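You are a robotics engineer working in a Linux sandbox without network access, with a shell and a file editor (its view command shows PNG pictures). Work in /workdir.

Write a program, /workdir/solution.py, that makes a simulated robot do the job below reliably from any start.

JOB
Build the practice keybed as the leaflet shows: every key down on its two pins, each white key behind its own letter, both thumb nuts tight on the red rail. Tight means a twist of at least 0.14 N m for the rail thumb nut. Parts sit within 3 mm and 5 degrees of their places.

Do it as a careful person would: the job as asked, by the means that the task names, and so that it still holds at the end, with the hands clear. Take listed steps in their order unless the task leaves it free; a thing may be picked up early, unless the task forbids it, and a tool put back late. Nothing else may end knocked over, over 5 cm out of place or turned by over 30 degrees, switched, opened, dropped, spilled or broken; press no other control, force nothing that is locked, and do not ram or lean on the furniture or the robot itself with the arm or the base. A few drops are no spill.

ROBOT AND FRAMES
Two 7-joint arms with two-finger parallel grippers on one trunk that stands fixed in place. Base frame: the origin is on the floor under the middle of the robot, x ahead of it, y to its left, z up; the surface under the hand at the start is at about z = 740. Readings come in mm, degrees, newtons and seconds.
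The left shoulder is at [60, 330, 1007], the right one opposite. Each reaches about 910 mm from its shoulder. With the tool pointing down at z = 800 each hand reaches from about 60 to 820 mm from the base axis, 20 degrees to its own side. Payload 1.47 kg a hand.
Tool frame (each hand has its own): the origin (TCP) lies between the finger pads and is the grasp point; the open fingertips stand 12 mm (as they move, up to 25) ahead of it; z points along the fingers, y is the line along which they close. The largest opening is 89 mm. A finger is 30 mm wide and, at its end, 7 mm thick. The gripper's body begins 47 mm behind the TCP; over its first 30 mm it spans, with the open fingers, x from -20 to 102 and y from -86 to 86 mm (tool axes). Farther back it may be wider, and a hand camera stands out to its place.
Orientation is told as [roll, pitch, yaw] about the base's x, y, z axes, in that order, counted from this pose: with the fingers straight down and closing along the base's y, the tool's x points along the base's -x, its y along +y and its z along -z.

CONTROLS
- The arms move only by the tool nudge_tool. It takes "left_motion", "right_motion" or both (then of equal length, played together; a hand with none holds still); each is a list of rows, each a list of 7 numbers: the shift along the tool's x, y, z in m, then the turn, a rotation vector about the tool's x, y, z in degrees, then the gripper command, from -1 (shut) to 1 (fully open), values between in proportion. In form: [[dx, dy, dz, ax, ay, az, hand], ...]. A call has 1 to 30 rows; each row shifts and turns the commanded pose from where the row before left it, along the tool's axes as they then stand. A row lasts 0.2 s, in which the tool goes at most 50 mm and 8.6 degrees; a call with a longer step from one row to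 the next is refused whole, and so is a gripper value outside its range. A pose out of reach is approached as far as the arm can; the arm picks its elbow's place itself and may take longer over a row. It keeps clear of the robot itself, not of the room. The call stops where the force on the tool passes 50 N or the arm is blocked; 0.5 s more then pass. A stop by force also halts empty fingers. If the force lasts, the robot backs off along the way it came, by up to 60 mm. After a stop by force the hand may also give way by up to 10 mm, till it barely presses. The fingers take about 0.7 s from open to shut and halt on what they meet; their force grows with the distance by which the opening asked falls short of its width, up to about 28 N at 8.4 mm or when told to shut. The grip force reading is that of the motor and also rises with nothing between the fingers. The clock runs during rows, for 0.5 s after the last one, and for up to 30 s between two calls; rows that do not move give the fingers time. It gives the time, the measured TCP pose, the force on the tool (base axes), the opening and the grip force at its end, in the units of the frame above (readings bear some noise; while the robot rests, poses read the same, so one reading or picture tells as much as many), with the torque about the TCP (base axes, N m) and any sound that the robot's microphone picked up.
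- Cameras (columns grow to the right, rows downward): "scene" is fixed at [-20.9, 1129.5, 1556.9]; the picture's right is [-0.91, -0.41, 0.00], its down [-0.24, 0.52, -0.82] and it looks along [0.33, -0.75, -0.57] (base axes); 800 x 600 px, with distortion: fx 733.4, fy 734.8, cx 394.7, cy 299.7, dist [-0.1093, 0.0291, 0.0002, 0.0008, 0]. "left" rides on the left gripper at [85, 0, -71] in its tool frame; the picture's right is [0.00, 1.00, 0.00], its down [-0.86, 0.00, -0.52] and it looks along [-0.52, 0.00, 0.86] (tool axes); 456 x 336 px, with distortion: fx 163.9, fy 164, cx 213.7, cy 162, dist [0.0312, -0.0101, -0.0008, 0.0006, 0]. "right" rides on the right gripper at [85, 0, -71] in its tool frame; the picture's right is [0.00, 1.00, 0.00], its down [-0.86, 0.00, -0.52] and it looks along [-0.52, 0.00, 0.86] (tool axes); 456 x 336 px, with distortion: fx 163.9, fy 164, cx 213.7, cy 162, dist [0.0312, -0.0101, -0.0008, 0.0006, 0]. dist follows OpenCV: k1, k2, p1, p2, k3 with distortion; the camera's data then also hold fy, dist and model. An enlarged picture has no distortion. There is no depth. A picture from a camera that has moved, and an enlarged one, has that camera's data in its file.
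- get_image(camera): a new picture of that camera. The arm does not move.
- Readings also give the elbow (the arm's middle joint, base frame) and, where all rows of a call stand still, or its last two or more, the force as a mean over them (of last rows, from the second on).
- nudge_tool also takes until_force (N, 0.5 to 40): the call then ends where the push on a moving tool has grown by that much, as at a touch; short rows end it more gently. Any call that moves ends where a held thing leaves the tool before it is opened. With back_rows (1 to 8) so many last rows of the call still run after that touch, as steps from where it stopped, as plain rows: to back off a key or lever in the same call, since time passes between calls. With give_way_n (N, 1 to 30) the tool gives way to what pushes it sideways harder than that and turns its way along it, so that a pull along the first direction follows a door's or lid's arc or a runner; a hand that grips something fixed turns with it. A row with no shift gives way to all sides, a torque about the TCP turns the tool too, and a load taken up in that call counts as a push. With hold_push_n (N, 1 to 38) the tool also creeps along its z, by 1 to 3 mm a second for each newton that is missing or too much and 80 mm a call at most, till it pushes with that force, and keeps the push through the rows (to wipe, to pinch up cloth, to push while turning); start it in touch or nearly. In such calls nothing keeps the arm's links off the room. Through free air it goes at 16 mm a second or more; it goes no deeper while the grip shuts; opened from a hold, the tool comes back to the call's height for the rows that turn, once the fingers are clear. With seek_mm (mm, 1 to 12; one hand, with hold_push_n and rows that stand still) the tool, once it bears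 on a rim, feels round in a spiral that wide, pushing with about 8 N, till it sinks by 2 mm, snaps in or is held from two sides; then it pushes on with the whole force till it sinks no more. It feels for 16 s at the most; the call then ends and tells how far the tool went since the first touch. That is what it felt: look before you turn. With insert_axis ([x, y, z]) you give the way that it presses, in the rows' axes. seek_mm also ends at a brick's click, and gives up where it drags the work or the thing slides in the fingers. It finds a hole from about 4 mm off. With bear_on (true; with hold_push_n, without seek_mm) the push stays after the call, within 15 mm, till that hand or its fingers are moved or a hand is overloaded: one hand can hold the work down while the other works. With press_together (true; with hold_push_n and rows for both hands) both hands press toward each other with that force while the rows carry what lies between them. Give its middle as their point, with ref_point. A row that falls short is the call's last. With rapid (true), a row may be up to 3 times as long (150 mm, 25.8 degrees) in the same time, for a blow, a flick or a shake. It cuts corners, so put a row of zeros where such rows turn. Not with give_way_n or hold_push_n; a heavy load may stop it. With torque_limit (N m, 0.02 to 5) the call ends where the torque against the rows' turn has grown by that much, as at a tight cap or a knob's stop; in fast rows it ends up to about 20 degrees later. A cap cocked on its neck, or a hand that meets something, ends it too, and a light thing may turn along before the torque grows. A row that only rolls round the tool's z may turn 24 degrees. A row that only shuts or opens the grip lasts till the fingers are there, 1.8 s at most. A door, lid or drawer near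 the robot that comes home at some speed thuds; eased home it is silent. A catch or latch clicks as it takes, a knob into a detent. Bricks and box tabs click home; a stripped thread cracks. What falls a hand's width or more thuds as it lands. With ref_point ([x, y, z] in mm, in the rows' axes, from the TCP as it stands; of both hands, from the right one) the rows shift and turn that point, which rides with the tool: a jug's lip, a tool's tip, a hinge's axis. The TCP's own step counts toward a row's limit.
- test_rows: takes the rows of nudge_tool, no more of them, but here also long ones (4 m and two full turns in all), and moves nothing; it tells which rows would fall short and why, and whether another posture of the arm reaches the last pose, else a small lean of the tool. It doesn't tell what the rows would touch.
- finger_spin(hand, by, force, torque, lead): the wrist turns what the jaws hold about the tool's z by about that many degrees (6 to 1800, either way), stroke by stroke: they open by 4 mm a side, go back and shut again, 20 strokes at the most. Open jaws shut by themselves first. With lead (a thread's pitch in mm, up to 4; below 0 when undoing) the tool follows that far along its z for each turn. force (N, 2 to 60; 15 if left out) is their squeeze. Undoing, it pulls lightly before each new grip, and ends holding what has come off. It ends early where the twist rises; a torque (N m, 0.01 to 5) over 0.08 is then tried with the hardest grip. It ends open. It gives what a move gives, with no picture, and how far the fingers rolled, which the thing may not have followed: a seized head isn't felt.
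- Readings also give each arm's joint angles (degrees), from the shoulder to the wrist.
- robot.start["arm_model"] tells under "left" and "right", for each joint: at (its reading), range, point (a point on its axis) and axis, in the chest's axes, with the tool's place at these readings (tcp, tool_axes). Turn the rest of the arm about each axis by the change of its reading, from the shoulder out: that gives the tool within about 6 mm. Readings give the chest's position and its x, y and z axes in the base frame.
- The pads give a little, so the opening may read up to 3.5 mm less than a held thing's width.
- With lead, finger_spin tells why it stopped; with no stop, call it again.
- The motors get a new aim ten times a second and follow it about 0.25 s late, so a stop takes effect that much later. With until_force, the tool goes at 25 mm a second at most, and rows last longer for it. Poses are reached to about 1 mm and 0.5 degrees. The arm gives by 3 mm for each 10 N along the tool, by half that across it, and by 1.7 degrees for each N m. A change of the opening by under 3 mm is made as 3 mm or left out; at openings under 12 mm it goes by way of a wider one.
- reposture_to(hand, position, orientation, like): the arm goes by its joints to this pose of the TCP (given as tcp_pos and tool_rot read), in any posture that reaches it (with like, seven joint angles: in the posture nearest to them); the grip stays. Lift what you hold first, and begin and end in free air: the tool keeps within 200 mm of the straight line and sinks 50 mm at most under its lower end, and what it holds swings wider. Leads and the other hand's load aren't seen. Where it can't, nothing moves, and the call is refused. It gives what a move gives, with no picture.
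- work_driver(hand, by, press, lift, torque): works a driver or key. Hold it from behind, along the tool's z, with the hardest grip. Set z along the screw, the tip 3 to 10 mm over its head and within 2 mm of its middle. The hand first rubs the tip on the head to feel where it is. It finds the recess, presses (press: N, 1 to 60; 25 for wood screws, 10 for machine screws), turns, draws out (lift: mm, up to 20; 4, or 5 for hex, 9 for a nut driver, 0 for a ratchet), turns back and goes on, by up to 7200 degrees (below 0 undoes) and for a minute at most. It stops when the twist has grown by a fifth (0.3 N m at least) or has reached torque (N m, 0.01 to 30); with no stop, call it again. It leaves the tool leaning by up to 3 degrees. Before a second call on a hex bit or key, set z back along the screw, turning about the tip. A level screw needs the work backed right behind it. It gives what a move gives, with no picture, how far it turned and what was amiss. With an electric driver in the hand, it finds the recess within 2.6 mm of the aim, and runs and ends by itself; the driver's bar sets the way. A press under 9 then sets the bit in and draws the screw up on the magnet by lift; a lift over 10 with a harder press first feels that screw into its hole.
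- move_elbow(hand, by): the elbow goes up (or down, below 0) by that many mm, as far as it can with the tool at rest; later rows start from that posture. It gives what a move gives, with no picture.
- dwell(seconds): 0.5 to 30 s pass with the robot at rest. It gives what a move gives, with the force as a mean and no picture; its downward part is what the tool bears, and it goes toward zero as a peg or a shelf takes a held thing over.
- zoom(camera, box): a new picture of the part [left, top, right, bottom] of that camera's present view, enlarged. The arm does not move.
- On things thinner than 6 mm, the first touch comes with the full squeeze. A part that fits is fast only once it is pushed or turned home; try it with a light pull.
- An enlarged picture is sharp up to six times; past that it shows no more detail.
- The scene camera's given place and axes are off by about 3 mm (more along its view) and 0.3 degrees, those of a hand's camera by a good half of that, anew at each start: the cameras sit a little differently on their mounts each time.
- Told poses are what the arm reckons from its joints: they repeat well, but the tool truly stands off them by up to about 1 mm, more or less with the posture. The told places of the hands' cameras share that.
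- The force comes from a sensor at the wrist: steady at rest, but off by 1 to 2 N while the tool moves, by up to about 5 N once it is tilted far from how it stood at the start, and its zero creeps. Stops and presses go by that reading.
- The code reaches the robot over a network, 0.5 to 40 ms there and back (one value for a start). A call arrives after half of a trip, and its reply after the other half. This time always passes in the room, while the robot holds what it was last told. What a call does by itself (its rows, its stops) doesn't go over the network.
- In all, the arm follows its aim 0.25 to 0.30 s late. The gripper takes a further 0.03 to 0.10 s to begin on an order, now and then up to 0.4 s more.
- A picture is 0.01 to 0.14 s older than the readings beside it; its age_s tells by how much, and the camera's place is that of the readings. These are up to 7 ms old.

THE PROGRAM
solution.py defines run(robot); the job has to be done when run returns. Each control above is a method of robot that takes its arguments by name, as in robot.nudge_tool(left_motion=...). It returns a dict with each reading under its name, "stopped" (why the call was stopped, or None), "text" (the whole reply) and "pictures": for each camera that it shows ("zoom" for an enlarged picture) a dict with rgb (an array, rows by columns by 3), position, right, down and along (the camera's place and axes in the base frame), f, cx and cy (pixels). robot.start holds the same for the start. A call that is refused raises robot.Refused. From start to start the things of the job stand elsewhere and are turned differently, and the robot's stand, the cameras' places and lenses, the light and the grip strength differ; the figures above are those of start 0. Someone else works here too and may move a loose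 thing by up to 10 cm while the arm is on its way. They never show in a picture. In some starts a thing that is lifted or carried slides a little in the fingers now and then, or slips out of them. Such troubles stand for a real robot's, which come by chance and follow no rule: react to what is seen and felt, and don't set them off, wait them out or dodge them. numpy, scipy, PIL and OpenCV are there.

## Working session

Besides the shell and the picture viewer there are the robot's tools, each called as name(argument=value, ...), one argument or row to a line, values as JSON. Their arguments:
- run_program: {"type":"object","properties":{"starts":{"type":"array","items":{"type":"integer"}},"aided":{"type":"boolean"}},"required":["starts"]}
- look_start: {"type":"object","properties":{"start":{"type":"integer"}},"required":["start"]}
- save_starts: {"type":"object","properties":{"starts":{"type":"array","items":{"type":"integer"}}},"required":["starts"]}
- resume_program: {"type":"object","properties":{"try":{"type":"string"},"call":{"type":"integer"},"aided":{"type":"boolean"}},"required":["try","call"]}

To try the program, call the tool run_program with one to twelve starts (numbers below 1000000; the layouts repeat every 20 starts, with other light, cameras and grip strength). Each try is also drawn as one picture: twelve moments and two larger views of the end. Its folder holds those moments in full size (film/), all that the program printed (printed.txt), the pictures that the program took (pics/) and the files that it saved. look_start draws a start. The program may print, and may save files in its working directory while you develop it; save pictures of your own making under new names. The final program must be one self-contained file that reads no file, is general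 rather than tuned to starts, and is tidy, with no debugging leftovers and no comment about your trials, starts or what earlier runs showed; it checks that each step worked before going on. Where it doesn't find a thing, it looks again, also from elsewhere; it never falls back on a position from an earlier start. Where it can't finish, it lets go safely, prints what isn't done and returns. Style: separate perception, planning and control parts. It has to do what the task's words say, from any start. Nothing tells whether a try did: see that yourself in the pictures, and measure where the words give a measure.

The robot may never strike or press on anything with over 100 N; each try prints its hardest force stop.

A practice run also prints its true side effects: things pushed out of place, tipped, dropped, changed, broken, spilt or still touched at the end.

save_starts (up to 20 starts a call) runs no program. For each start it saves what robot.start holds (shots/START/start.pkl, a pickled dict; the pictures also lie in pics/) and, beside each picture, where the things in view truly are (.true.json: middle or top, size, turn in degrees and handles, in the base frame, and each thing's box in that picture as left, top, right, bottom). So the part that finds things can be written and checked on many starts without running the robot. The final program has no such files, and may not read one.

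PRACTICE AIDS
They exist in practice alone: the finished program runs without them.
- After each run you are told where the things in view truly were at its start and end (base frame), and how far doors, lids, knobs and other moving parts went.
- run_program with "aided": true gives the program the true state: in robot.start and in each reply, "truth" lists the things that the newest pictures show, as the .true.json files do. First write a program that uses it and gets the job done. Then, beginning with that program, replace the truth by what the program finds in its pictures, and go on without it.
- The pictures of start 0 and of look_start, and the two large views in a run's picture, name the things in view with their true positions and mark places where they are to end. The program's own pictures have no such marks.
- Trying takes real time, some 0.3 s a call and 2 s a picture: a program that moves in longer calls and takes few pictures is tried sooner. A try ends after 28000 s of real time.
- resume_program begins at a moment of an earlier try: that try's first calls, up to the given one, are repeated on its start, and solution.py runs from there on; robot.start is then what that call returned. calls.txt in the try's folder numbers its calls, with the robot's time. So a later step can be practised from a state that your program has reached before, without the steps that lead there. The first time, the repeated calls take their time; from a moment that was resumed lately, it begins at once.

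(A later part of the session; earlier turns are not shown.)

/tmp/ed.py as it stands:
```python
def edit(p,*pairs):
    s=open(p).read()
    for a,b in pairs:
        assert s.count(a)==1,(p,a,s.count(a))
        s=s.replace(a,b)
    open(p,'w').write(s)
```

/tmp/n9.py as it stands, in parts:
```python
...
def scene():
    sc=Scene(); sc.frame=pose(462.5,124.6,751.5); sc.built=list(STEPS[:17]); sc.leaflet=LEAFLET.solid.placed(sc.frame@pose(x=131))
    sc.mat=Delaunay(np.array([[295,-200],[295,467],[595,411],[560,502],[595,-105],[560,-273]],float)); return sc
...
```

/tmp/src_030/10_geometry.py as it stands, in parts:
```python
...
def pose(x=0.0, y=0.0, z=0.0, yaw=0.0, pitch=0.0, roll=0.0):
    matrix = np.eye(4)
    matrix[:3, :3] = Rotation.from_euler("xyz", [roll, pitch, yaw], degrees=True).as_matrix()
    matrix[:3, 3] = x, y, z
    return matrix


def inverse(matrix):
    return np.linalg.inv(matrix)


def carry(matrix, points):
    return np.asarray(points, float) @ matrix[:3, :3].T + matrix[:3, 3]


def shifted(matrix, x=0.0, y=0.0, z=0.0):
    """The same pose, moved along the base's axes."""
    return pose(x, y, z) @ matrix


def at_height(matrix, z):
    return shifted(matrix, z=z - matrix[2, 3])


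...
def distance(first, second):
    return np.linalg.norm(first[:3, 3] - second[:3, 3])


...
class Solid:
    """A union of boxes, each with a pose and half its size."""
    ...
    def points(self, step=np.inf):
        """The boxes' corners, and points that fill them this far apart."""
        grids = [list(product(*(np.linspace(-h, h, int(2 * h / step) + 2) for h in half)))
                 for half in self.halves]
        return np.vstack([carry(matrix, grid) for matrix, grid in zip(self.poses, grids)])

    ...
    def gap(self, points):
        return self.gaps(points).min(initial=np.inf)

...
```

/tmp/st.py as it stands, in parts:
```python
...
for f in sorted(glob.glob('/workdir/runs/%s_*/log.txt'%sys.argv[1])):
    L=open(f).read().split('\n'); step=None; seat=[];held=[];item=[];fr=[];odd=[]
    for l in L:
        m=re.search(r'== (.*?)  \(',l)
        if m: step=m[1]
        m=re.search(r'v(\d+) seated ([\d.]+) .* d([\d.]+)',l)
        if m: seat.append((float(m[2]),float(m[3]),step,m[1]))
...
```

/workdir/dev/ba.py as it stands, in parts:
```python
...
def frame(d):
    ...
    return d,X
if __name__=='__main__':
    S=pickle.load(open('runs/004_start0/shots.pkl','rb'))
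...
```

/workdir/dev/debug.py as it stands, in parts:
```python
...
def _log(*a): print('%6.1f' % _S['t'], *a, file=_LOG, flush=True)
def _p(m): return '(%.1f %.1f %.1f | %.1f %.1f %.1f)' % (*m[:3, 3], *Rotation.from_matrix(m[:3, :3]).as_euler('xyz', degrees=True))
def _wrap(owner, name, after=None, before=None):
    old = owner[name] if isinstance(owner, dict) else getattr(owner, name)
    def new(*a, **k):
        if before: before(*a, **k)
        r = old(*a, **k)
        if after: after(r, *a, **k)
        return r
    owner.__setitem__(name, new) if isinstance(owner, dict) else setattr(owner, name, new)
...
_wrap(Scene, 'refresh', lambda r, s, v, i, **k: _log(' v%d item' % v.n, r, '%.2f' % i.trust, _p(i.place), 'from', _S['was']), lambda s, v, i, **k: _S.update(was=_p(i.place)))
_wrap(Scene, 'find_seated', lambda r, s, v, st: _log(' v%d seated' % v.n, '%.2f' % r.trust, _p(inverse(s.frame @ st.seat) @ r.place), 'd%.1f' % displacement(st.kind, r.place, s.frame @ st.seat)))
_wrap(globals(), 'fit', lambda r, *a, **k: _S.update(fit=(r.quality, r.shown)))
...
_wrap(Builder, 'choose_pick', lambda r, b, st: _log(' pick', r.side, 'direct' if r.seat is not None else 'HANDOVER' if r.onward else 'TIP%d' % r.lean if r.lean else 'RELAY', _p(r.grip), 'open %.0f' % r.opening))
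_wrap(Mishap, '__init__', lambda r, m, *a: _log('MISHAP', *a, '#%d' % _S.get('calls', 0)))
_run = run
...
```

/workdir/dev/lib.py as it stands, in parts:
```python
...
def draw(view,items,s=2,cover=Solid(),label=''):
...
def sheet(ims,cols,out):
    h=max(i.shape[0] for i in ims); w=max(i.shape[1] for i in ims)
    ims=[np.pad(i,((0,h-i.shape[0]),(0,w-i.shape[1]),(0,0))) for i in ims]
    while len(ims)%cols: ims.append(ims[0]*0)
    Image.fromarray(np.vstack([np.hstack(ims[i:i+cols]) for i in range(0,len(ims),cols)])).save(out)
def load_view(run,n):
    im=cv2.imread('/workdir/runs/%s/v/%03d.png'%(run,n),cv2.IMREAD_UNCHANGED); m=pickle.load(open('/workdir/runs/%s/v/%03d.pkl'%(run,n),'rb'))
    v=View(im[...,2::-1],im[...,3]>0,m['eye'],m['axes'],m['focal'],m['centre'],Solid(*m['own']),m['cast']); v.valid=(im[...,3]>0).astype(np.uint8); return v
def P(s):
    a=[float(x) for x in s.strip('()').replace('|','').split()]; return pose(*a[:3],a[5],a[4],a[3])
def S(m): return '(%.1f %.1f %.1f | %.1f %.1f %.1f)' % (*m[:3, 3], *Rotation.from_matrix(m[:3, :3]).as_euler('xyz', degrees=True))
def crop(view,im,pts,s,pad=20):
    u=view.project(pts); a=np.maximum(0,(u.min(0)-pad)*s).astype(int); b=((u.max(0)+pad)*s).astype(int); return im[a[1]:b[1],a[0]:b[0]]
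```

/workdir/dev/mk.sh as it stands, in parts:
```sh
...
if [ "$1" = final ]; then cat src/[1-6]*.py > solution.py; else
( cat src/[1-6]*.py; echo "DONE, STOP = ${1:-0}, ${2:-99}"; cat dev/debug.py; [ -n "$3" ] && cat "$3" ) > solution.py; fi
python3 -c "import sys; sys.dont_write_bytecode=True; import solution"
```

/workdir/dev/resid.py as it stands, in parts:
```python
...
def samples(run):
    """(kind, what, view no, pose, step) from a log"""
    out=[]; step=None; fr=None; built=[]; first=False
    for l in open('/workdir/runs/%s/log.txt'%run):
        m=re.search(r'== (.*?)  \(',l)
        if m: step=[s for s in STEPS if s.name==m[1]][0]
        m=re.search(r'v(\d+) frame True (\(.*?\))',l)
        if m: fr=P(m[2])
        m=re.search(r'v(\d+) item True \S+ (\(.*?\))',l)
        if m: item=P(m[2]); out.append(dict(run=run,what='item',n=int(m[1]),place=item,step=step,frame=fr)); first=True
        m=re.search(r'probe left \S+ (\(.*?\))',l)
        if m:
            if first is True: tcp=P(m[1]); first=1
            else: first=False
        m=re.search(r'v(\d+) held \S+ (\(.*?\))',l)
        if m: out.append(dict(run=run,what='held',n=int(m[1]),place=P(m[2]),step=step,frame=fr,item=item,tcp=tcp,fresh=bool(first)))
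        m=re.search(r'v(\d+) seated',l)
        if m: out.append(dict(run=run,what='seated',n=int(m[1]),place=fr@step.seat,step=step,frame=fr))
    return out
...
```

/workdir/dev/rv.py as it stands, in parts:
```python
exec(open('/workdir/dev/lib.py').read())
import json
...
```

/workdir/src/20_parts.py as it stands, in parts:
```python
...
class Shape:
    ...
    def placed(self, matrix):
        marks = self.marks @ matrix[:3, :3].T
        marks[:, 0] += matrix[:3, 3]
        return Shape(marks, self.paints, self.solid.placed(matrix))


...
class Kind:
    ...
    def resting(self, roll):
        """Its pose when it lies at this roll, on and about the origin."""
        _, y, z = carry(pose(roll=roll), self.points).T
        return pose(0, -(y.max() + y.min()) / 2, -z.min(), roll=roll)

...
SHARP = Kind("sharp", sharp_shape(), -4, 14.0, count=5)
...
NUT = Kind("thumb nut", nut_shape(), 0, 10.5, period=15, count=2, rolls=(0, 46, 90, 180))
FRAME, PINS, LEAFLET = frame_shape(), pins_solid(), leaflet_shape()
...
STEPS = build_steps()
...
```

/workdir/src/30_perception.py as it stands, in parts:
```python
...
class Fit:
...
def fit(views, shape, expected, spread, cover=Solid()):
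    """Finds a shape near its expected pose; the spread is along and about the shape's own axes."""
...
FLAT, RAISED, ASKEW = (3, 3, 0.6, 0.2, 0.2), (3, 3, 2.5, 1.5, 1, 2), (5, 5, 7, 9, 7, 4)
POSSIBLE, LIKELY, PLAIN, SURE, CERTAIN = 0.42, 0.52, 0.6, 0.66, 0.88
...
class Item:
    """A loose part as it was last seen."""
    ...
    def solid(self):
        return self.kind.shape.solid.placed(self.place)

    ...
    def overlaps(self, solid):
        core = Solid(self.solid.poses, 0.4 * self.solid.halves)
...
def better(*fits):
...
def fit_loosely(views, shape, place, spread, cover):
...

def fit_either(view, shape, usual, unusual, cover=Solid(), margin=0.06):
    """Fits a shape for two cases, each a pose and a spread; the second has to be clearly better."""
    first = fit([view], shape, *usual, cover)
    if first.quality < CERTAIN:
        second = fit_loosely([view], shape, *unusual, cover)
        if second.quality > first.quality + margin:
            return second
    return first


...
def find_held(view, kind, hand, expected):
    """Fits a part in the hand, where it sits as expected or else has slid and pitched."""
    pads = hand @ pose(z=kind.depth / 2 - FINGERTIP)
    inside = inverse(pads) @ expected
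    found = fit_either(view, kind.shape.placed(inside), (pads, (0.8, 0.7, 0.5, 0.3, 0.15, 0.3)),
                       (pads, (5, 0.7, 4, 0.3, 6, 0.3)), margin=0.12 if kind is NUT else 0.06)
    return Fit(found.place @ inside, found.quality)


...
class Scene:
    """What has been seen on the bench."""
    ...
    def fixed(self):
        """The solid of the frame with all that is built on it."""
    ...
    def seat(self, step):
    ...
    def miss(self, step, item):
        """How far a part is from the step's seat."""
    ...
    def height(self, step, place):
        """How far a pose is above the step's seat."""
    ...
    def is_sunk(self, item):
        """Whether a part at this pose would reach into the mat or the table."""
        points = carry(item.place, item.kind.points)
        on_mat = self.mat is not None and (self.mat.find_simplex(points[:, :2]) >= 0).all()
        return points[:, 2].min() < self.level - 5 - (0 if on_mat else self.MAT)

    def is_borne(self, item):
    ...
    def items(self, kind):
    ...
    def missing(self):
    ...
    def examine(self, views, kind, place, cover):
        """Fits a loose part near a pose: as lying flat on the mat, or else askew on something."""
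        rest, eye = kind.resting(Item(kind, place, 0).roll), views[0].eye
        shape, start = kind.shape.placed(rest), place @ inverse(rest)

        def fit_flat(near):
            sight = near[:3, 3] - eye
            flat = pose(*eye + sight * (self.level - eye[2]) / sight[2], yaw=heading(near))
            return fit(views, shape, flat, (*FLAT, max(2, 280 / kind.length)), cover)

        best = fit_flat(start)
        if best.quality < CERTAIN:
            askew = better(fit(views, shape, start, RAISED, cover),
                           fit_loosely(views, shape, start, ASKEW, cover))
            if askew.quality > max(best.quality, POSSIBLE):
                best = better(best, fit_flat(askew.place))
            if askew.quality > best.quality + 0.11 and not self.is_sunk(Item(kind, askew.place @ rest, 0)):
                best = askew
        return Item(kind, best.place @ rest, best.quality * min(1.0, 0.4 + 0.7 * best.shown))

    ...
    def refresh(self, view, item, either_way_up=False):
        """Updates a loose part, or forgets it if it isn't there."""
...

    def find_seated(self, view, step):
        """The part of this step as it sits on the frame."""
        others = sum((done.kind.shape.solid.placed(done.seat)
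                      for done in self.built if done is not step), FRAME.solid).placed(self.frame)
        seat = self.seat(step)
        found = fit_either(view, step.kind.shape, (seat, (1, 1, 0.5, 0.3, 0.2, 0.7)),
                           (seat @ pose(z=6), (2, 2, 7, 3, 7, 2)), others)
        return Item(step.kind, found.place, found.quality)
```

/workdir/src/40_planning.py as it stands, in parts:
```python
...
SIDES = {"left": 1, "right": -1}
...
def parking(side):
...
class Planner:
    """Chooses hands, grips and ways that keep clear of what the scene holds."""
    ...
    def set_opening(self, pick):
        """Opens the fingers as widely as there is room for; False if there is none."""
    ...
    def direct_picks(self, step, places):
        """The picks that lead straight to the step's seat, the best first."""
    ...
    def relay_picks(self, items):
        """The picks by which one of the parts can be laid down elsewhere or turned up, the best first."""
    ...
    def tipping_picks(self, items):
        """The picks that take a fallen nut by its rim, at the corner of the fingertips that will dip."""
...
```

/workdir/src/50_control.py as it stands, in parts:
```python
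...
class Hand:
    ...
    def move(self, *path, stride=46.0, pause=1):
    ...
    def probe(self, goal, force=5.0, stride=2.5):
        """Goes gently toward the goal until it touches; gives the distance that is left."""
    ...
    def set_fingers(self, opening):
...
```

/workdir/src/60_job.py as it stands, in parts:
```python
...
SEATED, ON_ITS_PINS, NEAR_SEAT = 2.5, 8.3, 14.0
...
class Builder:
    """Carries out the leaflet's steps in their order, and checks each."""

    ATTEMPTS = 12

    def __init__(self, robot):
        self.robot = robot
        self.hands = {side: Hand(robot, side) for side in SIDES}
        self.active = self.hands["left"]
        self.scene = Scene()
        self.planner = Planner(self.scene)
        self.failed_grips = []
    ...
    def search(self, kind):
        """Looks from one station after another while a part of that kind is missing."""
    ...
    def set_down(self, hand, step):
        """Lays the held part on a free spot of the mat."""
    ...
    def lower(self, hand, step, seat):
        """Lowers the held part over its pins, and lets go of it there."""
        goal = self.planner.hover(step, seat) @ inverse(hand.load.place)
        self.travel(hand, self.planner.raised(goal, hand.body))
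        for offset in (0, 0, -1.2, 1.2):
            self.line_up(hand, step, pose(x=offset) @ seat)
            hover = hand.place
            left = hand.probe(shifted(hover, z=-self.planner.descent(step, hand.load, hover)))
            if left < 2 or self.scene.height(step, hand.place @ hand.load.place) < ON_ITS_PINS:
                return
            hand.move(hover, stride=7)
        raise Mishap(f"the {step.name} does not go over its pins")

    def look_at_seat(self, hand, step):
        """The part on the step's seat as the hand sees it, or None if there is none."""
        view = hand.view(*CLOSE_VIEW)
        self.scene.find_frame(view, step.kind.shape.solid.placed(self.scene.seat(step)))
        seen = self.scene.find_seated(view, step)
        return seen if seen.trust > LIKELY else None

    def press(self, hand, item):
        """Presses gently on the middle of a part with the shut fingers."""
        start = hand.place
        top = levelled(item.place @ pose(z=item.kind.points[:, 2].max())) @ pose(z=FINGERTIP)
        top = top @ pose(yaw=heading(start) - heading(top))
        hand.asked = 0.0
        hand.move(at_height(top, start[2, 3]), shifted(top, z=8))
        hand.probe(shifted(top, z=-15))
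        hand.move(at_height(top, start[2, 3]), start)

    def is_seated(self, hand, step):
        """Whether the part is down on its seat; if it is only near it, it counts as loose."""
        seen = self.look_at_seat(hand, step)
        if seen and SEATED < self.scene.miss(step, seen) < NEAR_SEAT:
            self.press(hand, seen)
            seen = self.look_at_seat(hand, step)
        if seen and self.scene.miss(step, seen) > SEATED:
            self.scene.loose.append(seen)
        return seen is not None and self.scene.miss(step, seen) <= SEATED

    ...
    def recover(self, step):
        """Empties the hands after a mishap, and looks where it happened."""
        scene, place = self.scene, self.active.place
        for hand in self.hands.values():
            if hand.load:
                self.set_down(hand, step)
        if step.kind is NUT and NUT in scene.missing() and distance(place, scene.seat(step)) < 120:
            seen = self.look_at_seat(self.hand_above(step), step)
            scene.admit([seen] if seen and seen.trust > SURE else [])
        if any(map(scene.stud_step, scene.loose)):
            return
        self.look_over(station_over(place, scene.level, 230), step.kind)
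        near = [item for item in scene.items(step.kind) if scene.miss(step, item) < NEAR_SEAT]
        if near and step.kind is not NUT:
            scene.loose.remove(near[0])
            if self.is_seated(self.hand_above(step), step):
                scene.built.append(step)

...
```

```bash
cd /workdir && sed -i "s/step=None/step='-'/" /tmp/st.py; python3 /tmp/st.py 032 | tail -n +7; cat > /tmp/a6.py <<'E'
exec(open('/workdir/dev/lib.py').read())
import re
def seated_cases(pat):
    for f in sorted(glob.glob('/workdir/runs/%s/log.txt'%pat)):
        run=f.split('/')[3]; k=None; fr=None
        for l in open(f):
            m=re.search(r'== (.*?)  \(',l)
            if m: k=[s.name for s in STEPS].index(m[1])
            m=re.search(r'v(\d+) frame True (\(.*?\))',l)
            if m: fr=P(m[2])
            m=re.search(r'v(\d+) seated',l)
            if m: yield run,int(m[1]),k,fr
if __name__=='__main__':
  ims=[]
  for run,n,k,fr in seated_cases('032_*'):
    step=STEPS[k]
    if step.kind is not SHARP: continue
    v=load_view(run,n); others=sum((d.kind.shape.solid.placed(d.seat) for d in STEPS[:k]),FRAME.solid).placed(fr); seat=fr@step.seat
    a=fit([v],SHARP.shape,seat,(1,1,.5,.3,.2,.7),others); b=fit_loosely([v],SHARP.shape,seat@pose(z=6),(2,2,7,3,7,2),others)
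    print(run,n,step.name,'%.2f %s | %.2f %s'%(a.quality,S(inverse(seat)@a.place),b.quality,S(inverse(seat)@b.place)))
    if run.endswith('44') and n in (46,47):
        for r in (a,b):
            im=draw(v,[(SHARP.shape,r.place,'',others)],5); ims.append(crop(v,im,carry(seat,SHARP.points),5,12))
  sheet(ims,4,'/tmp/w/a.png')
E
python3 /tmp/a6.py
```

```text
032_start45 
 seat low [(0.82, 0.4, 'C sharp', '42'), (0.83, 0.7, 'G sharp', '54'), (0.83, 1.2, 'A sharp', '58')] 
 miss [(1.0, 1.2, 'low C key', '10'), (0.83, 1.2, 'A sharp', '58'), (0.98, 1.0, 'B key', '34')] 
 held [(0.76, 'A sharp', '56'), (0.79, 'rail', '73')] item [(0.89, 'left thumb nut', '78'), (0.91, 'right cheek block', '68')] frame [(0.67, 'rail', '76'), (0.68, 'rail', '73')] 
 odd [('left cheek block', 'HANDOVER'), ('rail', 16.9)]
 spins ['1060', '1090', '33', '1170', '1018']
032_start46 
 seat low [(0.79, 0.3, 'G sharp', '54'), (0.8, 0.7, 'A sharp', '58'), (0.8, 0.9, 'right cheek block', '66')] 
 miss [(0.87, 1.4, 'F sharp', '50'), (0.92, 1.0, 'left cheek block', '62'), (0.8, 0.9, 'right cheek block', '66')] 
 held [(0.78, 'F sharp', '48'), (0.79, 'G sharp', '52')] item [(0.85, 'right thumb nut', '77'), (0.9, 'left thumb nut', '71')] frame [(0.58, 'rail', '69'), (0.67, 'left thumb nut', '76')] 
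 odd [('right thumb nut', 8.3), ('right thumb nut', 8.8), ('right thumb nut', 6.1)]
 spins ['890', '1080', '219', '1170', '1016']
032_start47 
 seat low [(0.72, 0.6, 'G sharp', '54'), (0.77, 1.9, 'C sharp', '42'), (0.8, 1.3, 'A sharp', '58')] 
 miss [(0.89, 5.9, 'right thumb nut', '82'), (0.91, 2.1, 'left cheek block', '61'), (0.77, 1.9, 'C sharp', '42')] 
 held [(0.79, 'F sharp', '48'), (0.79, 'rail', '69')] item [(0.87, 'right thumb nut', '79'), (0.88, 'left thumb nut', '75')] frame [(0.63, 'rail', '67'), (0.66, 'left thumb nut', '78')] 
 odd [('rail', 21.3)]
 spins ['1200', '1001', '1200', '982']
032_start61 
 seat low [(0.78, 0.3, 'G sharp', '54'), (0.79, 0.9, 'A sharp', '58'), (0.8, 0.3, 'left thumb nut', '75')] 
 miss [(0.86, 1.3, 'right cheek block', '66'), (0.97, 1.0, 'F key', '22'), (0.95, 0.9, 'high C key', '38')] 
 held [(0.72, 'rail', '68'), (0.73, 'rail', '69')] item [(0.91, 'left thumb nut', '72'), (0.91, 'right thumb nut', '76')] frame [(0.64, 'rail', '69'), (0.67, 'rail', '68')] 
 odd [('left thumb nut', 'RELAY')]
 spins ['1080', '1074', '1180', '1018']
032_start62 
 seat low [(0.79, 1.4, 'G sharp', '56'), (0.81, 0.9, 'A sharp', '60'), (0.82, 1.6, 'D sharp', '48')] 
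 miss [(0.92, 4.3, 'right thumb nut', '81'), (0.9, 4.0, 'left thumb nut', '77'), (0.82, 1.6, 'D sharp', '48')] 
 held [(0.79, 'C sharp', '42'), (0.79, 'rail', '70')] item [(0.95, 'rail', '69'), (0.96, 'B key', '32')] frame [(0.7, 'rail', '70'), (0.71, 'rail', '71')] 
 odd []
 spins ['1060', '1080', '53', '1180', '1015']
032_start44 42 C sharp 0.88 (0.4 -0.3 0.3 | 0.0 -0.0 0.3) | 0.84 (-0.0 -0.0 0.9 | 0.9 0.1 0.4)
032_start44 46 D sharp 0.81 (0.5 -0.7 0.3 | 0.0 -0.0 0.8) | 0.88 (-2.1 -0.6 3.5 | 0.1 0.7 0.7)
032_start44 47 D sharp 0.69 (0.5 -0.3 0.0 | 0.0 0.0 0.1) | 0.83 (-0.9 -1.2 9.7 | -1.2 -2.9 0.2)
032_start44 125 D sharp 0.78 (0.6 -0.3 0.3 | 0.0 -0.0 -0.1) | 0.81 (0.2 -0.7 0.8 | 0.4 0.1 0.7)
032_start44 129 F sharp 0.80 (-0.3 -0.1 0.2 | 0.0 -0.1 -0.0) | 0.85 (-0.7 -0.5 0.7 | 0.6 -0.0 0.8)
032_start44 133 G sharp 0.86 (0.4 -0.7 0.3 | 0.0 -0.0 0.6) | 0.86 (0.2 -0.7 0.6 | -0.0 -0.0 0.6)
032_start44 137 A sharp 0.86 (0.2 -0.6 0.2 | 0.0 -0.0 0.6) | 0.86 (-0.1 -0.5 0.6 | 0.1 0.2 0.6)
032_start45 42 C sharp 0.82 (0.3 0.1 -0.0 | 0.0 0.1 0.2) | 0.84 (-0.2 0.6 0.6 | 1.4 0.6 0.1)
032_start45 46 D sharp 0.85 (0.2 0.1 0.3 | -0.0 -0.0 0.1) | 0.83 (-0.5 0.1 1.2 | -0.1 0.4 0.2)
032_start45 50 F sharp 0.85 (0.2 0.3 0.2 | -0.0 -0.0 -0.1) | 0.84 (-0.5 -0.0 1.0 | -1.0 -0.0 0.0)
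032_start45 54 G sharp 0.84 (0.5 0.1 0.2 | -0.0 -0.0 0.1) | 0.82 (-0.2 0.1 1.1 | -0.0 -0.2 -0.0)
032_start45 58 A sharp 0.84 (-0.3 0.8 0.2 | -0.1 -0.1 -0.4) | 0.82 (-0.6 -0.1 0.7 | -1.8 -0.1 0.0)
032_start46 42 C sharp 0.80 (0.1 0.0 0.3 | -0.0 -0.0 -0.0) | 0.86 (-0.4 -0.6 0.9 | -2.0 0.3 0.0)
032_start46 46 D sharp 0.80 (0.0 -0.0 0.3 | -0.0 -0.0 0.0) | 0.81 (-0.4 -0.1 0.9 | -0.3 0.3 0.0)
032_start46 50 F sharp 0.86 (-1.2 -0.5 0.1 | 0.0 -0.0 0.0) | 0.86 (-1.8 -0.3 0.9 | 1.1 0.3 0.1)
032_start46 54 G sharp 0.79 (-0.1 -0.1 0.2 | -0.0 -0.0 -0.0) | 0.77 (-0.5 -0.2 0.8 | -0.0 0.2 0.1)
032_start46 58 A sharp 0.80 (-0.5 -0.2 0.2 | 0.0 -0.1 -0.2) | 0.84 (-0.6 -0.7 0.5 | 0.2 -0.1 0.6)
032_start47 42 C sharp 0.79 (-0.9 -0.7 -0.3 | 0.1 0.0 1.1) | 0.82 (-0.4 -0.1 -1.0 | 2.2 -0.4 1.1)
032_start47 46 D sharp 0.84 (-0.4 -0.1 0.1 | 0.0 -0.0 0.3) | 0.81 (-0.9 0.2 0.7 | 0.7 0.3 0.3)
032_start47 50 F sharp 0.85 (-0.4 -0.2 0.1 | 0.0 -0.1 -0.1) | 0.81 (-1.1 -0.3 0.9 | 1.3 -0.1 0.7)
032_start47 54 G sharp 0.72 (0.3 -0.1 0.3 | -0.0 -0.0 -0.3) | 0.71 (-0.2 -0.5 1.0 | 1.2 0.2 0.7)
032_start47 58 A sharp 0.80 (0.1 -0.7 0.3 | 0.0 -0.1 0.7) | 0.81 (0.1 -0.7 0.3 | -0.0 -0.3 0.8)
032_start61 42 C sharp 0.86 (0.3 -0.2 0.3 | 0.0 -0.0 0.2) | 0.87 (0.3 0.1 0.4 | 0.8 -0.2 0.2)
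032_start61 46 D sharp 0.78 (0.1 0.1 0.1 | 0.0 -0.0 -0.0) | 0.80 (0.2 0.3 -0.1 | 0.3 -0.2 -0.1)
032_start61 50 F sharp 0.84 (0.4 -0.4 0.3 | 0.0 -0.1 0.3) | 0.82 (0.4 -0.5 0.4 | 1.4 -0.3 1.2)
032_start61 54 G sharp 0.78 (0.2 -0.6 0.1 | 0.1 -0.0 1.1) | 0.79 (0.6 -0.3 -0.3 | 1.2 -0.6 1.2)
032_start61 58 A sharp 0.79 (0.2 -0.5 0.1 | 0.0 -0.0 0.5) | 0.81 (0.3 -0.3 0.1 | 0.5 -0.2 0.5)
032_start62 44 C sharp 0.86 (0.0 -0.1 0.2 | 0.0 -0.0 -0.0) | 0.82 (-0.2 -0.1 0.7 | 0.5 0.1 0.1)
032_start62 48 D sharp 0.82 (0.1 -1.0 0.2 | 0.1 -0.0 0.7) | 0.82 (-0.3 -0.8 0.7 | 0.4 0.2 0.7)
032_start62 52 F sharp 0.85 (-0.2 -0.4 0.3 | 0.0 -0.1 1.0) | 0.86 (-0.5 0.0 0.8 | 1.1 -0.1 1.0)
032_start62 56 G sharp 0.78 (-0.5 -0.7 0.1 | 0.0 -0.0 0.7) | 0.76 (-1.3 -0.3 1.1 | 0.9 0.4 0.6)
032_start62 60 A sharp 0.80 (-0.8 0.2 0.1 | -0.0 -0.1 0.0) | 0.83 (-1.2 -0.1 0.5 | 0.9 -0.0 1.0)
```

View /tmp/w/a.png

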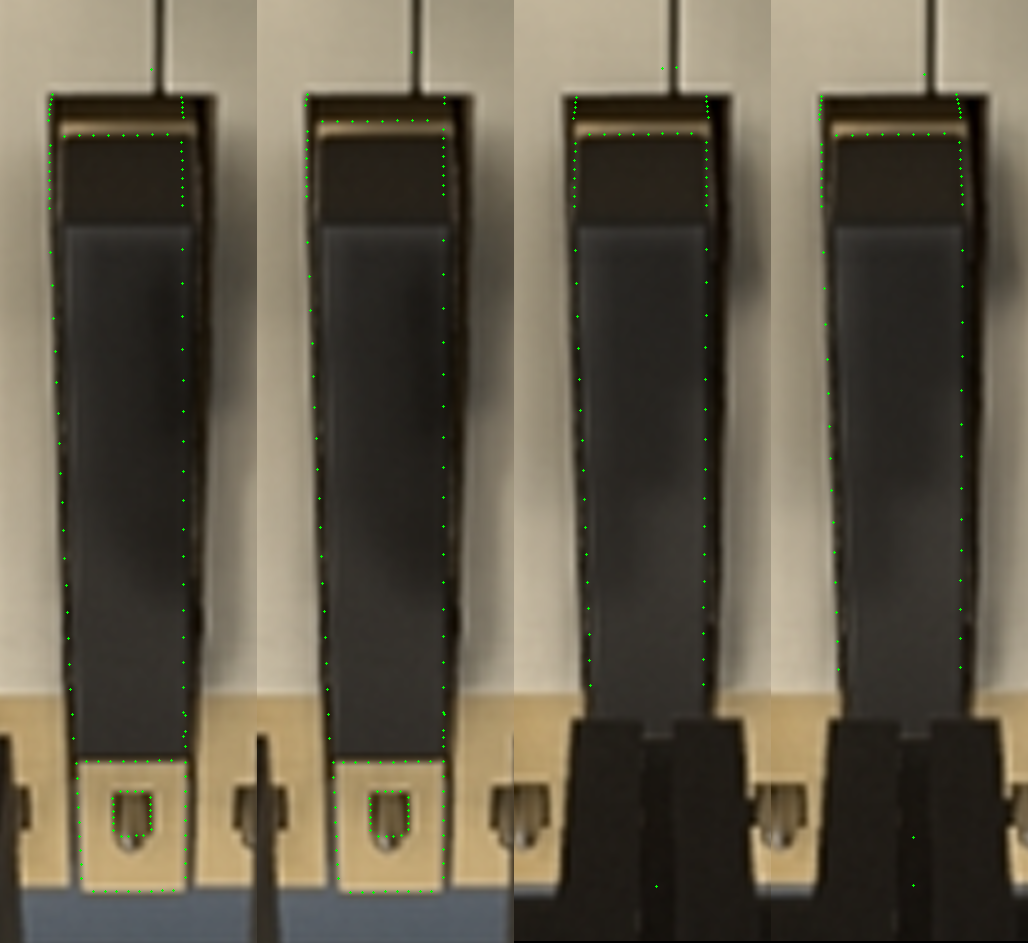

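```bash
cd /workdir && awk '/== right thumb/,/end, real/' runs/032_start46/log.txt | grep -v "test_rows\|finger_spin" | cut -c1-150 | sed -n 2,34p; awk '/== rail/,/== left thumb/' runs/032_start47/log.txt | grep -v "test_rows" | cut -c1-150 | sed -n 6,30p;  awk '/== rail/,/== left thumb/' runs/032_start45/log.txt | grep -v "test_rows" | cut -c1-150 | sed -n 6,30p
```

```text
 682.8  pick right direct (573.8 -162.4 780.0 | 0.0 -0.0 -0.0) open 41
 686.4  v77 item True 0.85 (573.3 -160.7 752.1 | 0.0 -0.0 -0.0) from (573.8 -162.4 751.5 | 0.0 -0.0 -0.0)
 690.4  probe left 0.0 (574.4 -160.6 781.2 | 0.1 0.4 0.0) [0.2, -0.2, -0.4] #473
 691.6  grasp 22.4 of 22.7 [-0.1, -0.2, -0.3] #474
 695.7  v78 held 0.86 (543.6 18.2 835.7 | 0.2 0.9 -1.4) diff (-1.1 -0.0 -3.4 | -0.0 1.3 0.0)
 695.7  v78 frame True (481.2 128.8 749.9 | 0.0 0.1 -1.5) q0.82 s0.35
 697.7  v79 held 0.89 (546.6 18.9 827.2 | -0.0 0.5 -1.4) diff (-0.1 0.3 -0.1 | -0.0 -0.0 -0.0)
 697.7  v79 frame True (481.1 129.2 749.6 | 0.0 0.1 -1.4) q0.80 s0.31
 697.7  settled in 0 [-0.1  -0.17 -0.39 -0.01  0.44  0.04]
 699.8  probe left 8.3 (546.9 19.0 854.1 | -0.1 -0.8 -1.4) [-0.1, 0.2, -0.9] #483
 701.0  v80 held 0.88 (547.9 18.2 828.0 | -0.0 0.5 -1.4) diff (0.3 -0.1 0.1 | -0.0 -0.0 0.0)
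 701.0  v80 frame True (481.3 128.9 749.7 | -0.0 0.1 -1.4) q0.84 s0.31
 702.8  settled in 1 [ 0.06 -0.11 -0.07  0.2  -0.31  0.01]
 704.3  probe left 8.8 (546.9 18.8 854.9 | 0.2 -1.3 -1.4) [-1.8, 0.3, 0.1] #488
 705.5  v81 held 0.90 (547.9 18.5 827.3 | 0.2 -0.2 -1.4) diff (-0.0 -0.0 -0.0 | -0.0 -0.0 0.0)
 705.5  v81 frame True (481.3 129.2 749.6 | 0.0 0.1 -1.4) q0.81 s0.31
 708.3  settled in 2 [ 0.06  0.34 -0.65 -0.37  0.04  0.02]
 709.9  probe left 6.1 (546.2 19.1 852.0 | -0.2 -1.2 -1.4) [0.0, 0.1, 0.1] #494
 851.8  v82 frame True (479.2 129.3 750.4 | 0.1 0.1 -1.5) q0.70 s0.54
 851.8  v82 seated 0.93 (0.6 -0.1 0.0 | -0.0 0.0 -0.0) d0.6
 454.7  v67 held 0.80 (533.2 25.7 832.8 | 0.2 0.2 89.8) diff (0.9 -0.4 -0.4 | 0.0 -0.0 -0.1)
 454.7  v67 frame True (463.3 26.3 751.6 | 0.2 0.1 0.1) q0.63 s0.86
 456.8  v68 held 0.82 (531.6 26.1 829.3 | 0.4 -0.4 89.8) diff (-0.2 -0.1 -0.2 | 0.0 -0.0 -0.0)
 456.8  v68 frame True (463.2 26.0 751.9 | 0.2 0.2 0.3) q0.72 s0.85
 461.5  settled in 4 [-0.13 -0.28 -0.81  0.09  0.32  0.06]
 463.1  probe left 21.3 (532.5 10.3 851.2 | -0.2 0.0 90.4) [-0.2, 0.3, -0.4] #418
 464.3  v69 held 0.79 (531.8 25.6 828.9 | 0.6 0.3 90.0) diff (-0.0 0.1 0.1 | -0.0 0.0 0.0)
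 464.3  v69 frame True (463.3 26.2 751.5 | 0.2 0.2 0.2) q0.72 s0.85
 467.1  settled in 2 [-0.02  0.08  0.18  0.02  0.27 -0.16]
 470.3  probe left 0.0 (531.7 10.0 831.2 | 0.1 -0.4 90.1) [-0.2, -0.8, 2.1] #424
 472.7  v70 frame True (462.9 26.1 751.3 | 0.2 0.2 0.1) q0.73 s0.91
 472.7  v70 seated 0.99 (-0.0 -0.3 -0.1 | 0.0 -0.0 -0.1) d0.5
 472.7 == left thumb nut  (call 428, real 807)
 600.7  v73 held 0.79 (555.0 120.4 834.9 | -0.1 0.4 87.3) diff (0.4 0.6 -0.2 | -0.0 -0.0 -0.2)
 600.7  v73 frame True (485.2 125.0 751.1 | -0.1 0.1 -2.1) q0.68 s0.86
 602.6  v74 held 0.82 (553.9 123.0 829.2 | 0.2 0.1 87.8) diff (0.1 0.2 0.0 | -0.0 0.0 0.0)
 602.6  v74 frame True (485.1 125.0 751.1 | -0.1 0.1 -2.1) q0.70 s0.85
 613.2  settled in 10 [ 0.77  0.39 -0.19 -0.57  0.07  0.36]
 615.2  probe left 16.9 (554.3 107.1 846.3 | -0.3 0.4 88.4) [-0.5, -0.5, -0.4] #484
 616.6  v75 held 0.89 (552.8 123.0 827.9 | -0.4 3.8 88.1) diff (-0.4 -0.3 -0.7 | -0.0 3.8 0.1)
 616.6  v75 frame True (485.2 125.3 751.0 | -0.1 0.1 -2.2) q0.68 s0.85
 618.8  v76 held 0.84 (554.1 123.7 828.7 | -0.1 0.1 88.1) diff (0.1 0.2 0.1 | -0.0 0.0 -0.0)
 618.8  v76 frame True (484.9 125.2 750.9 | -0.1 0.0 -2.2) q0.67 s0.85
 627.0  settled in 6 [ 0.03  0.22  0.03 -0.05  0.15 -0.19]
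 630.0  probe left 0.0 (553.7 105.7 830.6 | -0.1 -3.6 87.8) [-0.1, 0.0, 1.7] #497
 632.5  v77 frame True (485.1 125.2 751.2 | -0.1 0.1 -2.2) q0.72 s0.90
 632.5  v77 seated 1.00 (-0.1 -0.4 0.2 | 0.0 -0.1 -0.1) d0.8
 632.5 == left thumb nut  (call 501, real 1026)
```

```bash
cd /workdir && cat > /tmp/st2.py <<'E'
import re,sys,glob
for f in sorted(glob.glob('/workdir/runs/02[2-7]_*/log.txt')+glob.glob('/workdir/runs/03*/log.txt')):
    step='';held=None;tot=0
    for l in open(f):
        m=re.search(r'== (.*?)  \(',l)
        if m: step=m[1]; held=None; tot=[0,0,0]
        if 'nut' not in step: continue
        m=re.search(r'pick (\w+)',l)
        if m: side=m[1]
        m=re.search(r'held ([\d.]+) \((.*?)\|.*diff \((.*?)\|',l)
        if m: held=[float(x) for x in m[2].split()]; tot=[a+float(b) for a,b in zip(tot,m[3].split())]
        m=re.search(r'frame True \((.*?)\|',l)
        if m: fz=float(m[1].split()[2])
        m=re.search(r'probe left ([\d.]+) \((.*?)\|',l)
        if m and not held: gz=float(m[2].split()[2])
        if m and held:
            z=float(m[2].split()[2]); print(f.split('/')[3],step[:5],side,'left',m[1],'hand z',z,'grasp z',gz,'rise %.1f'%(z-gz-63),'frame z',fz,'slide %.1f %.1f %.1f'%tuple(tot),'height %.1f'%(z-28.5+tot[2]-fz-63))
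E
python3 /tmp/st2.py | tail -42
```

```text
023_start12 left  left left 1.7 hand z 849.4 grasp z 780.7 rise 5.7 frame z 751.6 slide 0.6 -0.2 0.1 height 6.4
023_start12 right right left 0.0 hand z 848.7 grasp z 780.1 rise 5.6 frame z 751.5 slide 0.1 0.1 -0.2 height 5.5
027_start10 left  left left 0.0 hand z 849.0 grasp z 779.7 rise 6.3 frame z 751.5 slide -0.6 0.1 -0.2 height 5.8
027_start10 right right left 1.1 hand z 848.9 grasp z 780.5 rise 5.4 frame z 751.5 slide 0.5 -0.5 0.1 height 6.0
027_start3 left  left left 3.9 hand z 851.5 grasp z 780.6 rise 7.9 frame z 751.7 slide -0.3 0.1 -0.3 height 8.0
027_start3 right right left 4.7 hand z 852.6 grasp z 781.5 rise 8.1 frame z 751.9 slide -0.5 -0.2 -0.4 height 8.8
027_start3 right right left 3.0 hand z 850.5 grasp z 781.5 rise 6.0 frame z 751.8 slide -0.7 0.0 -0.5 height 6.7
027_start8 left  right left 1.5 hand z 848.6 grasp z 780.3 rise 5.3 frame z 751.4 slide 0.2 0.0 0.1 height 5.8
027_start8 right right left 2.5 hand z 848.5 grasp z 779.6 rise 5.9 frame z 750.1 slide -0.3 -0.1 -0.2 height 6.7
027_start9 left  left left 2.0 hand z 849.4 grasp z 780.4 rise 6.0 frame z 751.6 slide -0.3 0.1 -0.2 height 6.1
027_start9 right right left 4.7 hand z 851.9 grasp z 780.4 rise 8.5 frame z 751.2 slide 0.0 -0.2 -0.2 height 9.0
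027_start9 right right left 4.7 hand z 852.0 grasp z 780.4 rise 8.6 frame z 751.2 slide 0.2 0.0 -0.2 height 9.1
027_start9 right right left 2.1 hand z 849.2 grasp z 780.4 rise 5.8 frame z 751.1 slide 0.2 -0.2 -0.3 height 6.3
032_start44 left  left left 1.8 hand z 849.3 grasp z 780.7 rise 5.6 frame z 751.1 slide 0.1 -0.1 0.2 height 6.9
032_start44 right right left 1.6 hand z 849.0 grasp z 780.0 rise 6.0 frame z 751.5 slide -0.6 -0.3 -0.1 height 5.9
032_start45 left  left left 0.0 hand z 848.6 grasp z 779.3 rise 6.3 frame z 752.1 slide 0.6 0.0 0.5 height 5.5
032_start45 right right left 1.3 hand z 848.5 grasp z 779.5 rise 6.0 frame z 750.7 slide 0.8 0.0 0.5 height 6.8
032_start46 left  left left 5.3 hand z 852.5 grasp z 780.4 rise 9.1 frame z 751.2 slide -0.9 0.4 -0.2 height 9.6
032_start46 left  left left 5.2 hand z 852.2 grasp z 780.4 rise 8.8 frame z 751.1 slide -0.7 0.3 -0.1 height 9.5
032_start46 left  left left 2.6 hand z 849.8 grasp z 780.4 rise 6.4 frame z 751.1 slide -0.7 0.2 -0.1 height 7.1
032_start46 right right left 8.3 hand z 854.1 grasp z 781.2 rise 9.9 frame z 749.6 slide -1.2 0.3 -3.5 height 9.5
032_start46 right right left 8.8 hand z 854.9 grasp z 781.2 rise 10.7 frame z 749.7 slide -0.9 0.2 -3.4 height 10.3
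032_start46 right right left 6.1 hand z 852.0 grasp z 781.2 rise 7.8 frame z 749.6 slide -0.9 0.2 -3.4 height 7.5
032_start47 left  right left 0.0 hand z 848.1 grasp z 779.3 rise 5.8 frame z 751.7 slide 0.9 0.5 0.2 height 5.1
032_start47 right right left 0.0 hand z 847.1 grasp z 778.6 rise 5.5 frame z 750.5 slide 0.9 0.3 0.4 height 5.5
032_start61 left  left left 1.5 hand z 848.7 grasp z 779.7 rise 6.0 frame z 750.8 slide 0.3 0.0 0.1 height 6.5
032_start61 right right left 0.0 hand z 848.5 grasp z 779.4 rise 6.1 frame z 751.4 slide 0.2 0.2 0.3 height 5.9
032_start62 left  left left 4.3 hand z 852.0 grasp z 780.3 rise 8.7 frame z 751.5 slide -0.5 -0.3 -0.2 height 8.8
032_start62 left  left left 3.0 hand z 851.0 grasp z 780.3 rise 7.7 frame z 751.8 slide -0.1 -0.3 0.0 height 7.7
032_start62 right right left 0.0 hand z 848.3 grasp z 779.5 rise 5.8 frame z 751.9 slide 0.5 0.2 0.4 height 5.3
```

```bash
cd /workdir && cat > /tmp/a7.py <<'E'
__name__='x'
exec(open('/tmp/a6.py').read())
res={}
for run,n,k,fr in seated_cases('032_start[46][1256]'):
    if k+1>=len(STEPS): continue
    v=load_view(run,n); sc=Scene(); sc.frame=fr; sc.built=STEPS[:k+1]; st=STEPS[k+1]
    s=sc.find_seated(v,st); res.setdefault(st.name,[]).append('%.2f/%.0f'%(s.trust,sc.miss(st,s)))
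for k,v in res.items(): print(k,*v)
E
python3 /tmp/a7.py
```

```text
D key 0.03/1 0.03/1 0.02/0 0.02/0
E key 0.02/0 0.03/1 0.02/1 0.03/1
F key 0.02/0 0.03/1 0.04/1 0.03/1
G key 0.02/0 0.03/1 0.02/0 0.02/1
A key 0.02/0 0.03/0 0.02/1 0.02/0
B key 0.03/1 0.03/0 0.02/1 0.02/0
high C key 0.05/1 0.17/17 0.14/9 0.15/7
C sharp 0.00/0 0.00/0 0.00/0 0.00/0
D sharp 0.06/1 0.08/1 0.07/1 0.07/1
F sharp 0.15/9 0.15/13 0.11/1 0.05/1
G sharp 0.05/1 0.07/1 0.07/0 0.04/2
A sharp 0.06/1 0.07/1 0.07/1 0.07/1
left cheek block 0.00/0 0.00/0 0.00/0 0.00/0
right cheek block 0.00/0 0.00/0 0.00/0 0.00/0
rail 0.08/0 0.07/0 0.08/0 0.07/0
left thumb nut 0.04/0 0.04/0 0.04/0 0.10/1
right thumb nut 0.00/0 0.00/0 0.00/0 0.00/0
```

```bash
cd /workdir && cat > /tmp/e2.py <<'E'
exec(open('/tmp/ed.py').read())
edit('src/30_perception.py',
('''        """Whether a part at this pose would reach into the mat or the table."""
''','''        """Whether a part at this pose would reach into the frame, the mat or the table."""
'''),
('''        return points[:, 2].min() < self.level - 5 - (0 if on_mat else self.MAT)
''','''        return item.overlaps(self.fixed) or points[:, 2].min() < self.level - 5 - (0 if on_mat else self.MAT)
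'''),
('''        def fit_flat(near):
''','''        def possible(found):
            return Fit(found.place) if self.is_sunk(Item(kind, found.place @ rest, 0)) else found

        def fit_flat(near):
'''),
('''            return fit(views, shape, flat, (*FLAT, max(2, 280 / kind.length)), cover)
''','''            return possible(fit(views, shape, flat, (*FLAT, max(2, 280 / kind.length)), cover))
'''),
('''            askew = better(fit(views, shape, start, RAISED, cover),
                           fit_loosely(views, shape, start, ASKEW, cover))
            if askew.quality > max(best.quality, POSSIBLE):
                best = better(best, fit_flat(askew.place))
            if askew.quality > best.quality + 0.11 and not self.is_sunk(Item(kind, askew.place @ rest, 0)):
                best = askew
''','''            others = fit(views, shape, start, RAISED, cover), fit_loosely(views, shape, start, ASKEW, cover)
            if better(*others).quality > max(best.quality, POSSIBLE):
                best = better(best, fit_flat(better(*others).place))
            askew = better(*map(possible, others))
            if askew.quality > best.quality + 0.11:
                best = askew
'''),
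('''    def find_seated(self, view, step):
        """The part of this step as it sits on the frame."""
''','''    def find_seated(self, view, step, felt_down):
        """The part of this step as it sits on the frame; it may be raised, unless it was felt to be down."""
'''),
('''                           (seat @ pose(z=6), (2, 2, 7, 3, 7, 2)), others)
''','''                           (seat @ pose(z=6), (2, 2, 7, 3, 7, 2)), others, np.inf if felt_down else 0.06)
'''),
('''def fit_either(view, shape, usual, unusual, cover=Solid(), margin=0.06):
    """Fits a shape for two cases, each a pose and a spread; the second has to be clearly better."""''',
'''def fit_either(view, shape, usual, unusual, cover, margin):
    """Fits a shape for two cases, each a pose and a spread; the second has to be better by the margin."""'''),
('''(pads, (5, 0.7, 4, 0.3, 6, 0.3)), margin=0.12 if kind is NUT else 0.06)''','''(pads, (5, 0.7, 4, 0.3, 6, 0.3)), Solid(), 0.12 if kind is NUT else 0.06)'''))
edit('src/60_job.py',
('ATTEMPTS = 12','ATTEMPTS = 16'),
('for offset in (0, 0, -1.2, 1.2):','for offset in (0, -0.6, -1.3, 0, 1.2):'),
('''    def look_at_seat(self, hand, step):''','''    def look_at_seat(self, hand, step, felt_down=False):'''),
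('''self.scene.find_seated(view, step)''','''self.scene.find_seated(view, step, felt_down)'''),
('''        """Presses gently on the middle of a part with the shut fingers."""
        start = hand.place
''','''        """Presses gently on the middle of a part with the shut fingers; gives the pose it is felt at."""
        start, opening = hand.place, hand.asked
'''),
('''        hand.probe(shifted(top, z=-15))
        hand.move(at_height(top, start[2, 3]), start)
''','''        hand.probe(shifted(top, z=-NEAR_SEAT - 4))
        felt = shifted(item.place, z=hand.place[2, 3] - top[2, 3])
        hand.move(at_height(top, start[2, 3]), start)
        hand.set_fingers(opening)
        return felt
'''),
('''            self.press(hand, seen)
            seen = self.look_at_seat(hand, step)
''','''            height = self.scene.height(step, self.press(hand, seen))
            seen = self.look_at_seat(hand, step, felt_down=abs(height) < SEATED)
'''),
('''        scene, place = self.scene, self.active.place
        for hand in self.hands.values():
            if hand.load:
                self.set_down(hand, step)
        if step.kind is NUT and NUT in scene.missing() and distance(place, scene.seat(step)) < 120:
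''','''        scene, place = self.scene, self.active.place
        at_seat = distance(place, scene.seat(step)) < 120
        seat_may_be_taken = at_seat and self.active.load is not None
        for hand in self.hands.values():
            if hand.load:
                self.set_down(hand, step)
        if step.kind is NUT and NUT in scene.missing() and at_seat:
'''),
('''        if near and step.kind is not NUT:
            scene.loose.remove(near[0])
''','''        if (near or seat_may_be_taken) and step.kind is not NUT:
            scene.loose = [item for item in scene.loose if item not in near]
'''))
edit('dev/debug.py',("lambda r, s, v, st: _log(' v%d seated' % v.n,","lambda r, s, v, st, fd: _log(' v%d seated' % v.n,"),
("_wrap(Mishap,","_wrap(Builder, 'press', lambda r, b, h, i: _log(' PRESS felt', _p(r)))\n_wrap(Mishap,"))
E
python3 /tmp/e2.py; cat > /tmp/a8.py <<'E'
exec(open('/workdir/dev/lib.py').read())
# start 44: the views that misled
sc=Scene(); sc.frame=P('419.8 173.0 751.2 | 0.1 0.2 -0.4'); sc.built=STEPS[:9]
for n in (46,47):
    s=sc.find_seated(load_view('032_start44',n),STEPS[9],True); print(n,s.trust,sc.miss(STEPS[9],s))
it=Item(SHARP,P('453.8 216.1 784.8 | -1.2 -2.7 -0.3'),.84); sc.loose=[it]
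print(sc.refresh(load_view('032_start44',48),it),it.trust,S(it.place),sc.miss(STEPS[9],it))
E
python3 /tmp/a8.py; cat > /tmp/a9.py <<'E'
exec(open('/workdir/dev/lib.py').read())
sc=Scene(); sc.frame=pose(460,100,752); sc.built=STEPS[:17]; sc.leaflet=LEAFLET.solid.placed(sc.frame@pose(x=131)); pl=Planner(sc)
print(S(inverse(sc.frame)@sc.leaflet.poses[0]))
for roll,yaws in ((0,[0]),(180,[0]),(90,range(0,360,45)),(46,range(0,360,45))):
  for yaw in yaws:
    row=[]
    for x in (92,96,100,105,110,115,120,124,128):
        it=Item(NUT,sc.frame@pose(x,-60,0,yaw=yaw)@NUT.resting(roll),.9); pts=carry(it.place,NUT.points)
        if sc.fixed.gap(pts)<-.5 or sc.leaflet.gap(pts)<-.5: row.append(' - '); continue
        sc.loose=[it]; places={s:parking(s) for s in SIDES}; r=' X '
        for nm,ps in (('dir',pl.direct_picks(STEPS[17],places)[:24]),('tip',pl.tipping_picks([it])),('rel',pl.relay_picks([it]))):
            if any(pl.set_opening(p) for p in ps): r=nm; break
        row.append(r)
    print('%3d %3d'%(roll,yaw),*row)
E
python3 /tmp/a9.py; grep -h leaflet runs/032*/log.txt
```

```text
46 0.8135672102265759 1.4331688802929554
47 0.6916600783234359 0.6542727932023363
True 0.8906354963173435 (454.3 217.8 776.9 | 2.0 0.9 0.2) 2.619351419244989
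(211.8 0.0 127.5 | 0.0 27.0 0.0)
  0   0  -  rel rel dir rel rel  X   -   - 
180   0  -  rel rel rel tip tip  X   -   - 
 90   0  -  rel rel rel rel rel rel  X   - 
 90  45  -   X   X   X   X   X   X   -   - 
 90  90  X   X   X   X   X   X   X   X   - 
 90 135  -   X   X   X   X   X   X   -   - 
 90 180  -  rel rel rel rel rel rel  X   - 
 90 225  -   -   X   X   X   X   X   X   - 
 90 270  X   X   X   X  tip tip tip  X   - 
 90 315  -   -   X   X   X   X   X   X   - 
 46   0  -   X   X   X   X   X   X   -   - 
 46  45  -   X   X   X   X   X   X   -   - 
 46  90  -   X   X   X   X   X   X   -   - 
 46 135  -   X   X   X   X   X   X   -   - 
 46 180  -   X   X   X   X   X   X   -   - 
 46 225  -   X   X   X   X   X   X   -   - 
 46 270  -   X   X   X  tip tip  X   X   - 
 46 315  -   X   X   X   X   X   X   -   - 
  33.1 leaflet (216.8 -0.1 126.8 | 0.0 27.6 0.3) q0.93 s0.33
  35.0 leaflet (216.9 0.0 126.8 | 0.2 27.6 0.5) q0.96 s0.32
  32.9 leaflet (214.9 -0.1 127.7 | 0.0 27.2 0.1) q0.91 s0.32
  31.8 leaflet (213.8 0.1 125.6 | 0.1 27.8 0.4) q0.86 s0.33
  32.8 leaflet (209.1 0.6 127.5 | -0.0 27.2 0.1) q0.86 s0.34
  32.3 leaflet (211.4 -0.2 127.6 | 0.1 26.8 -0.1) q0.91 s0.33
```

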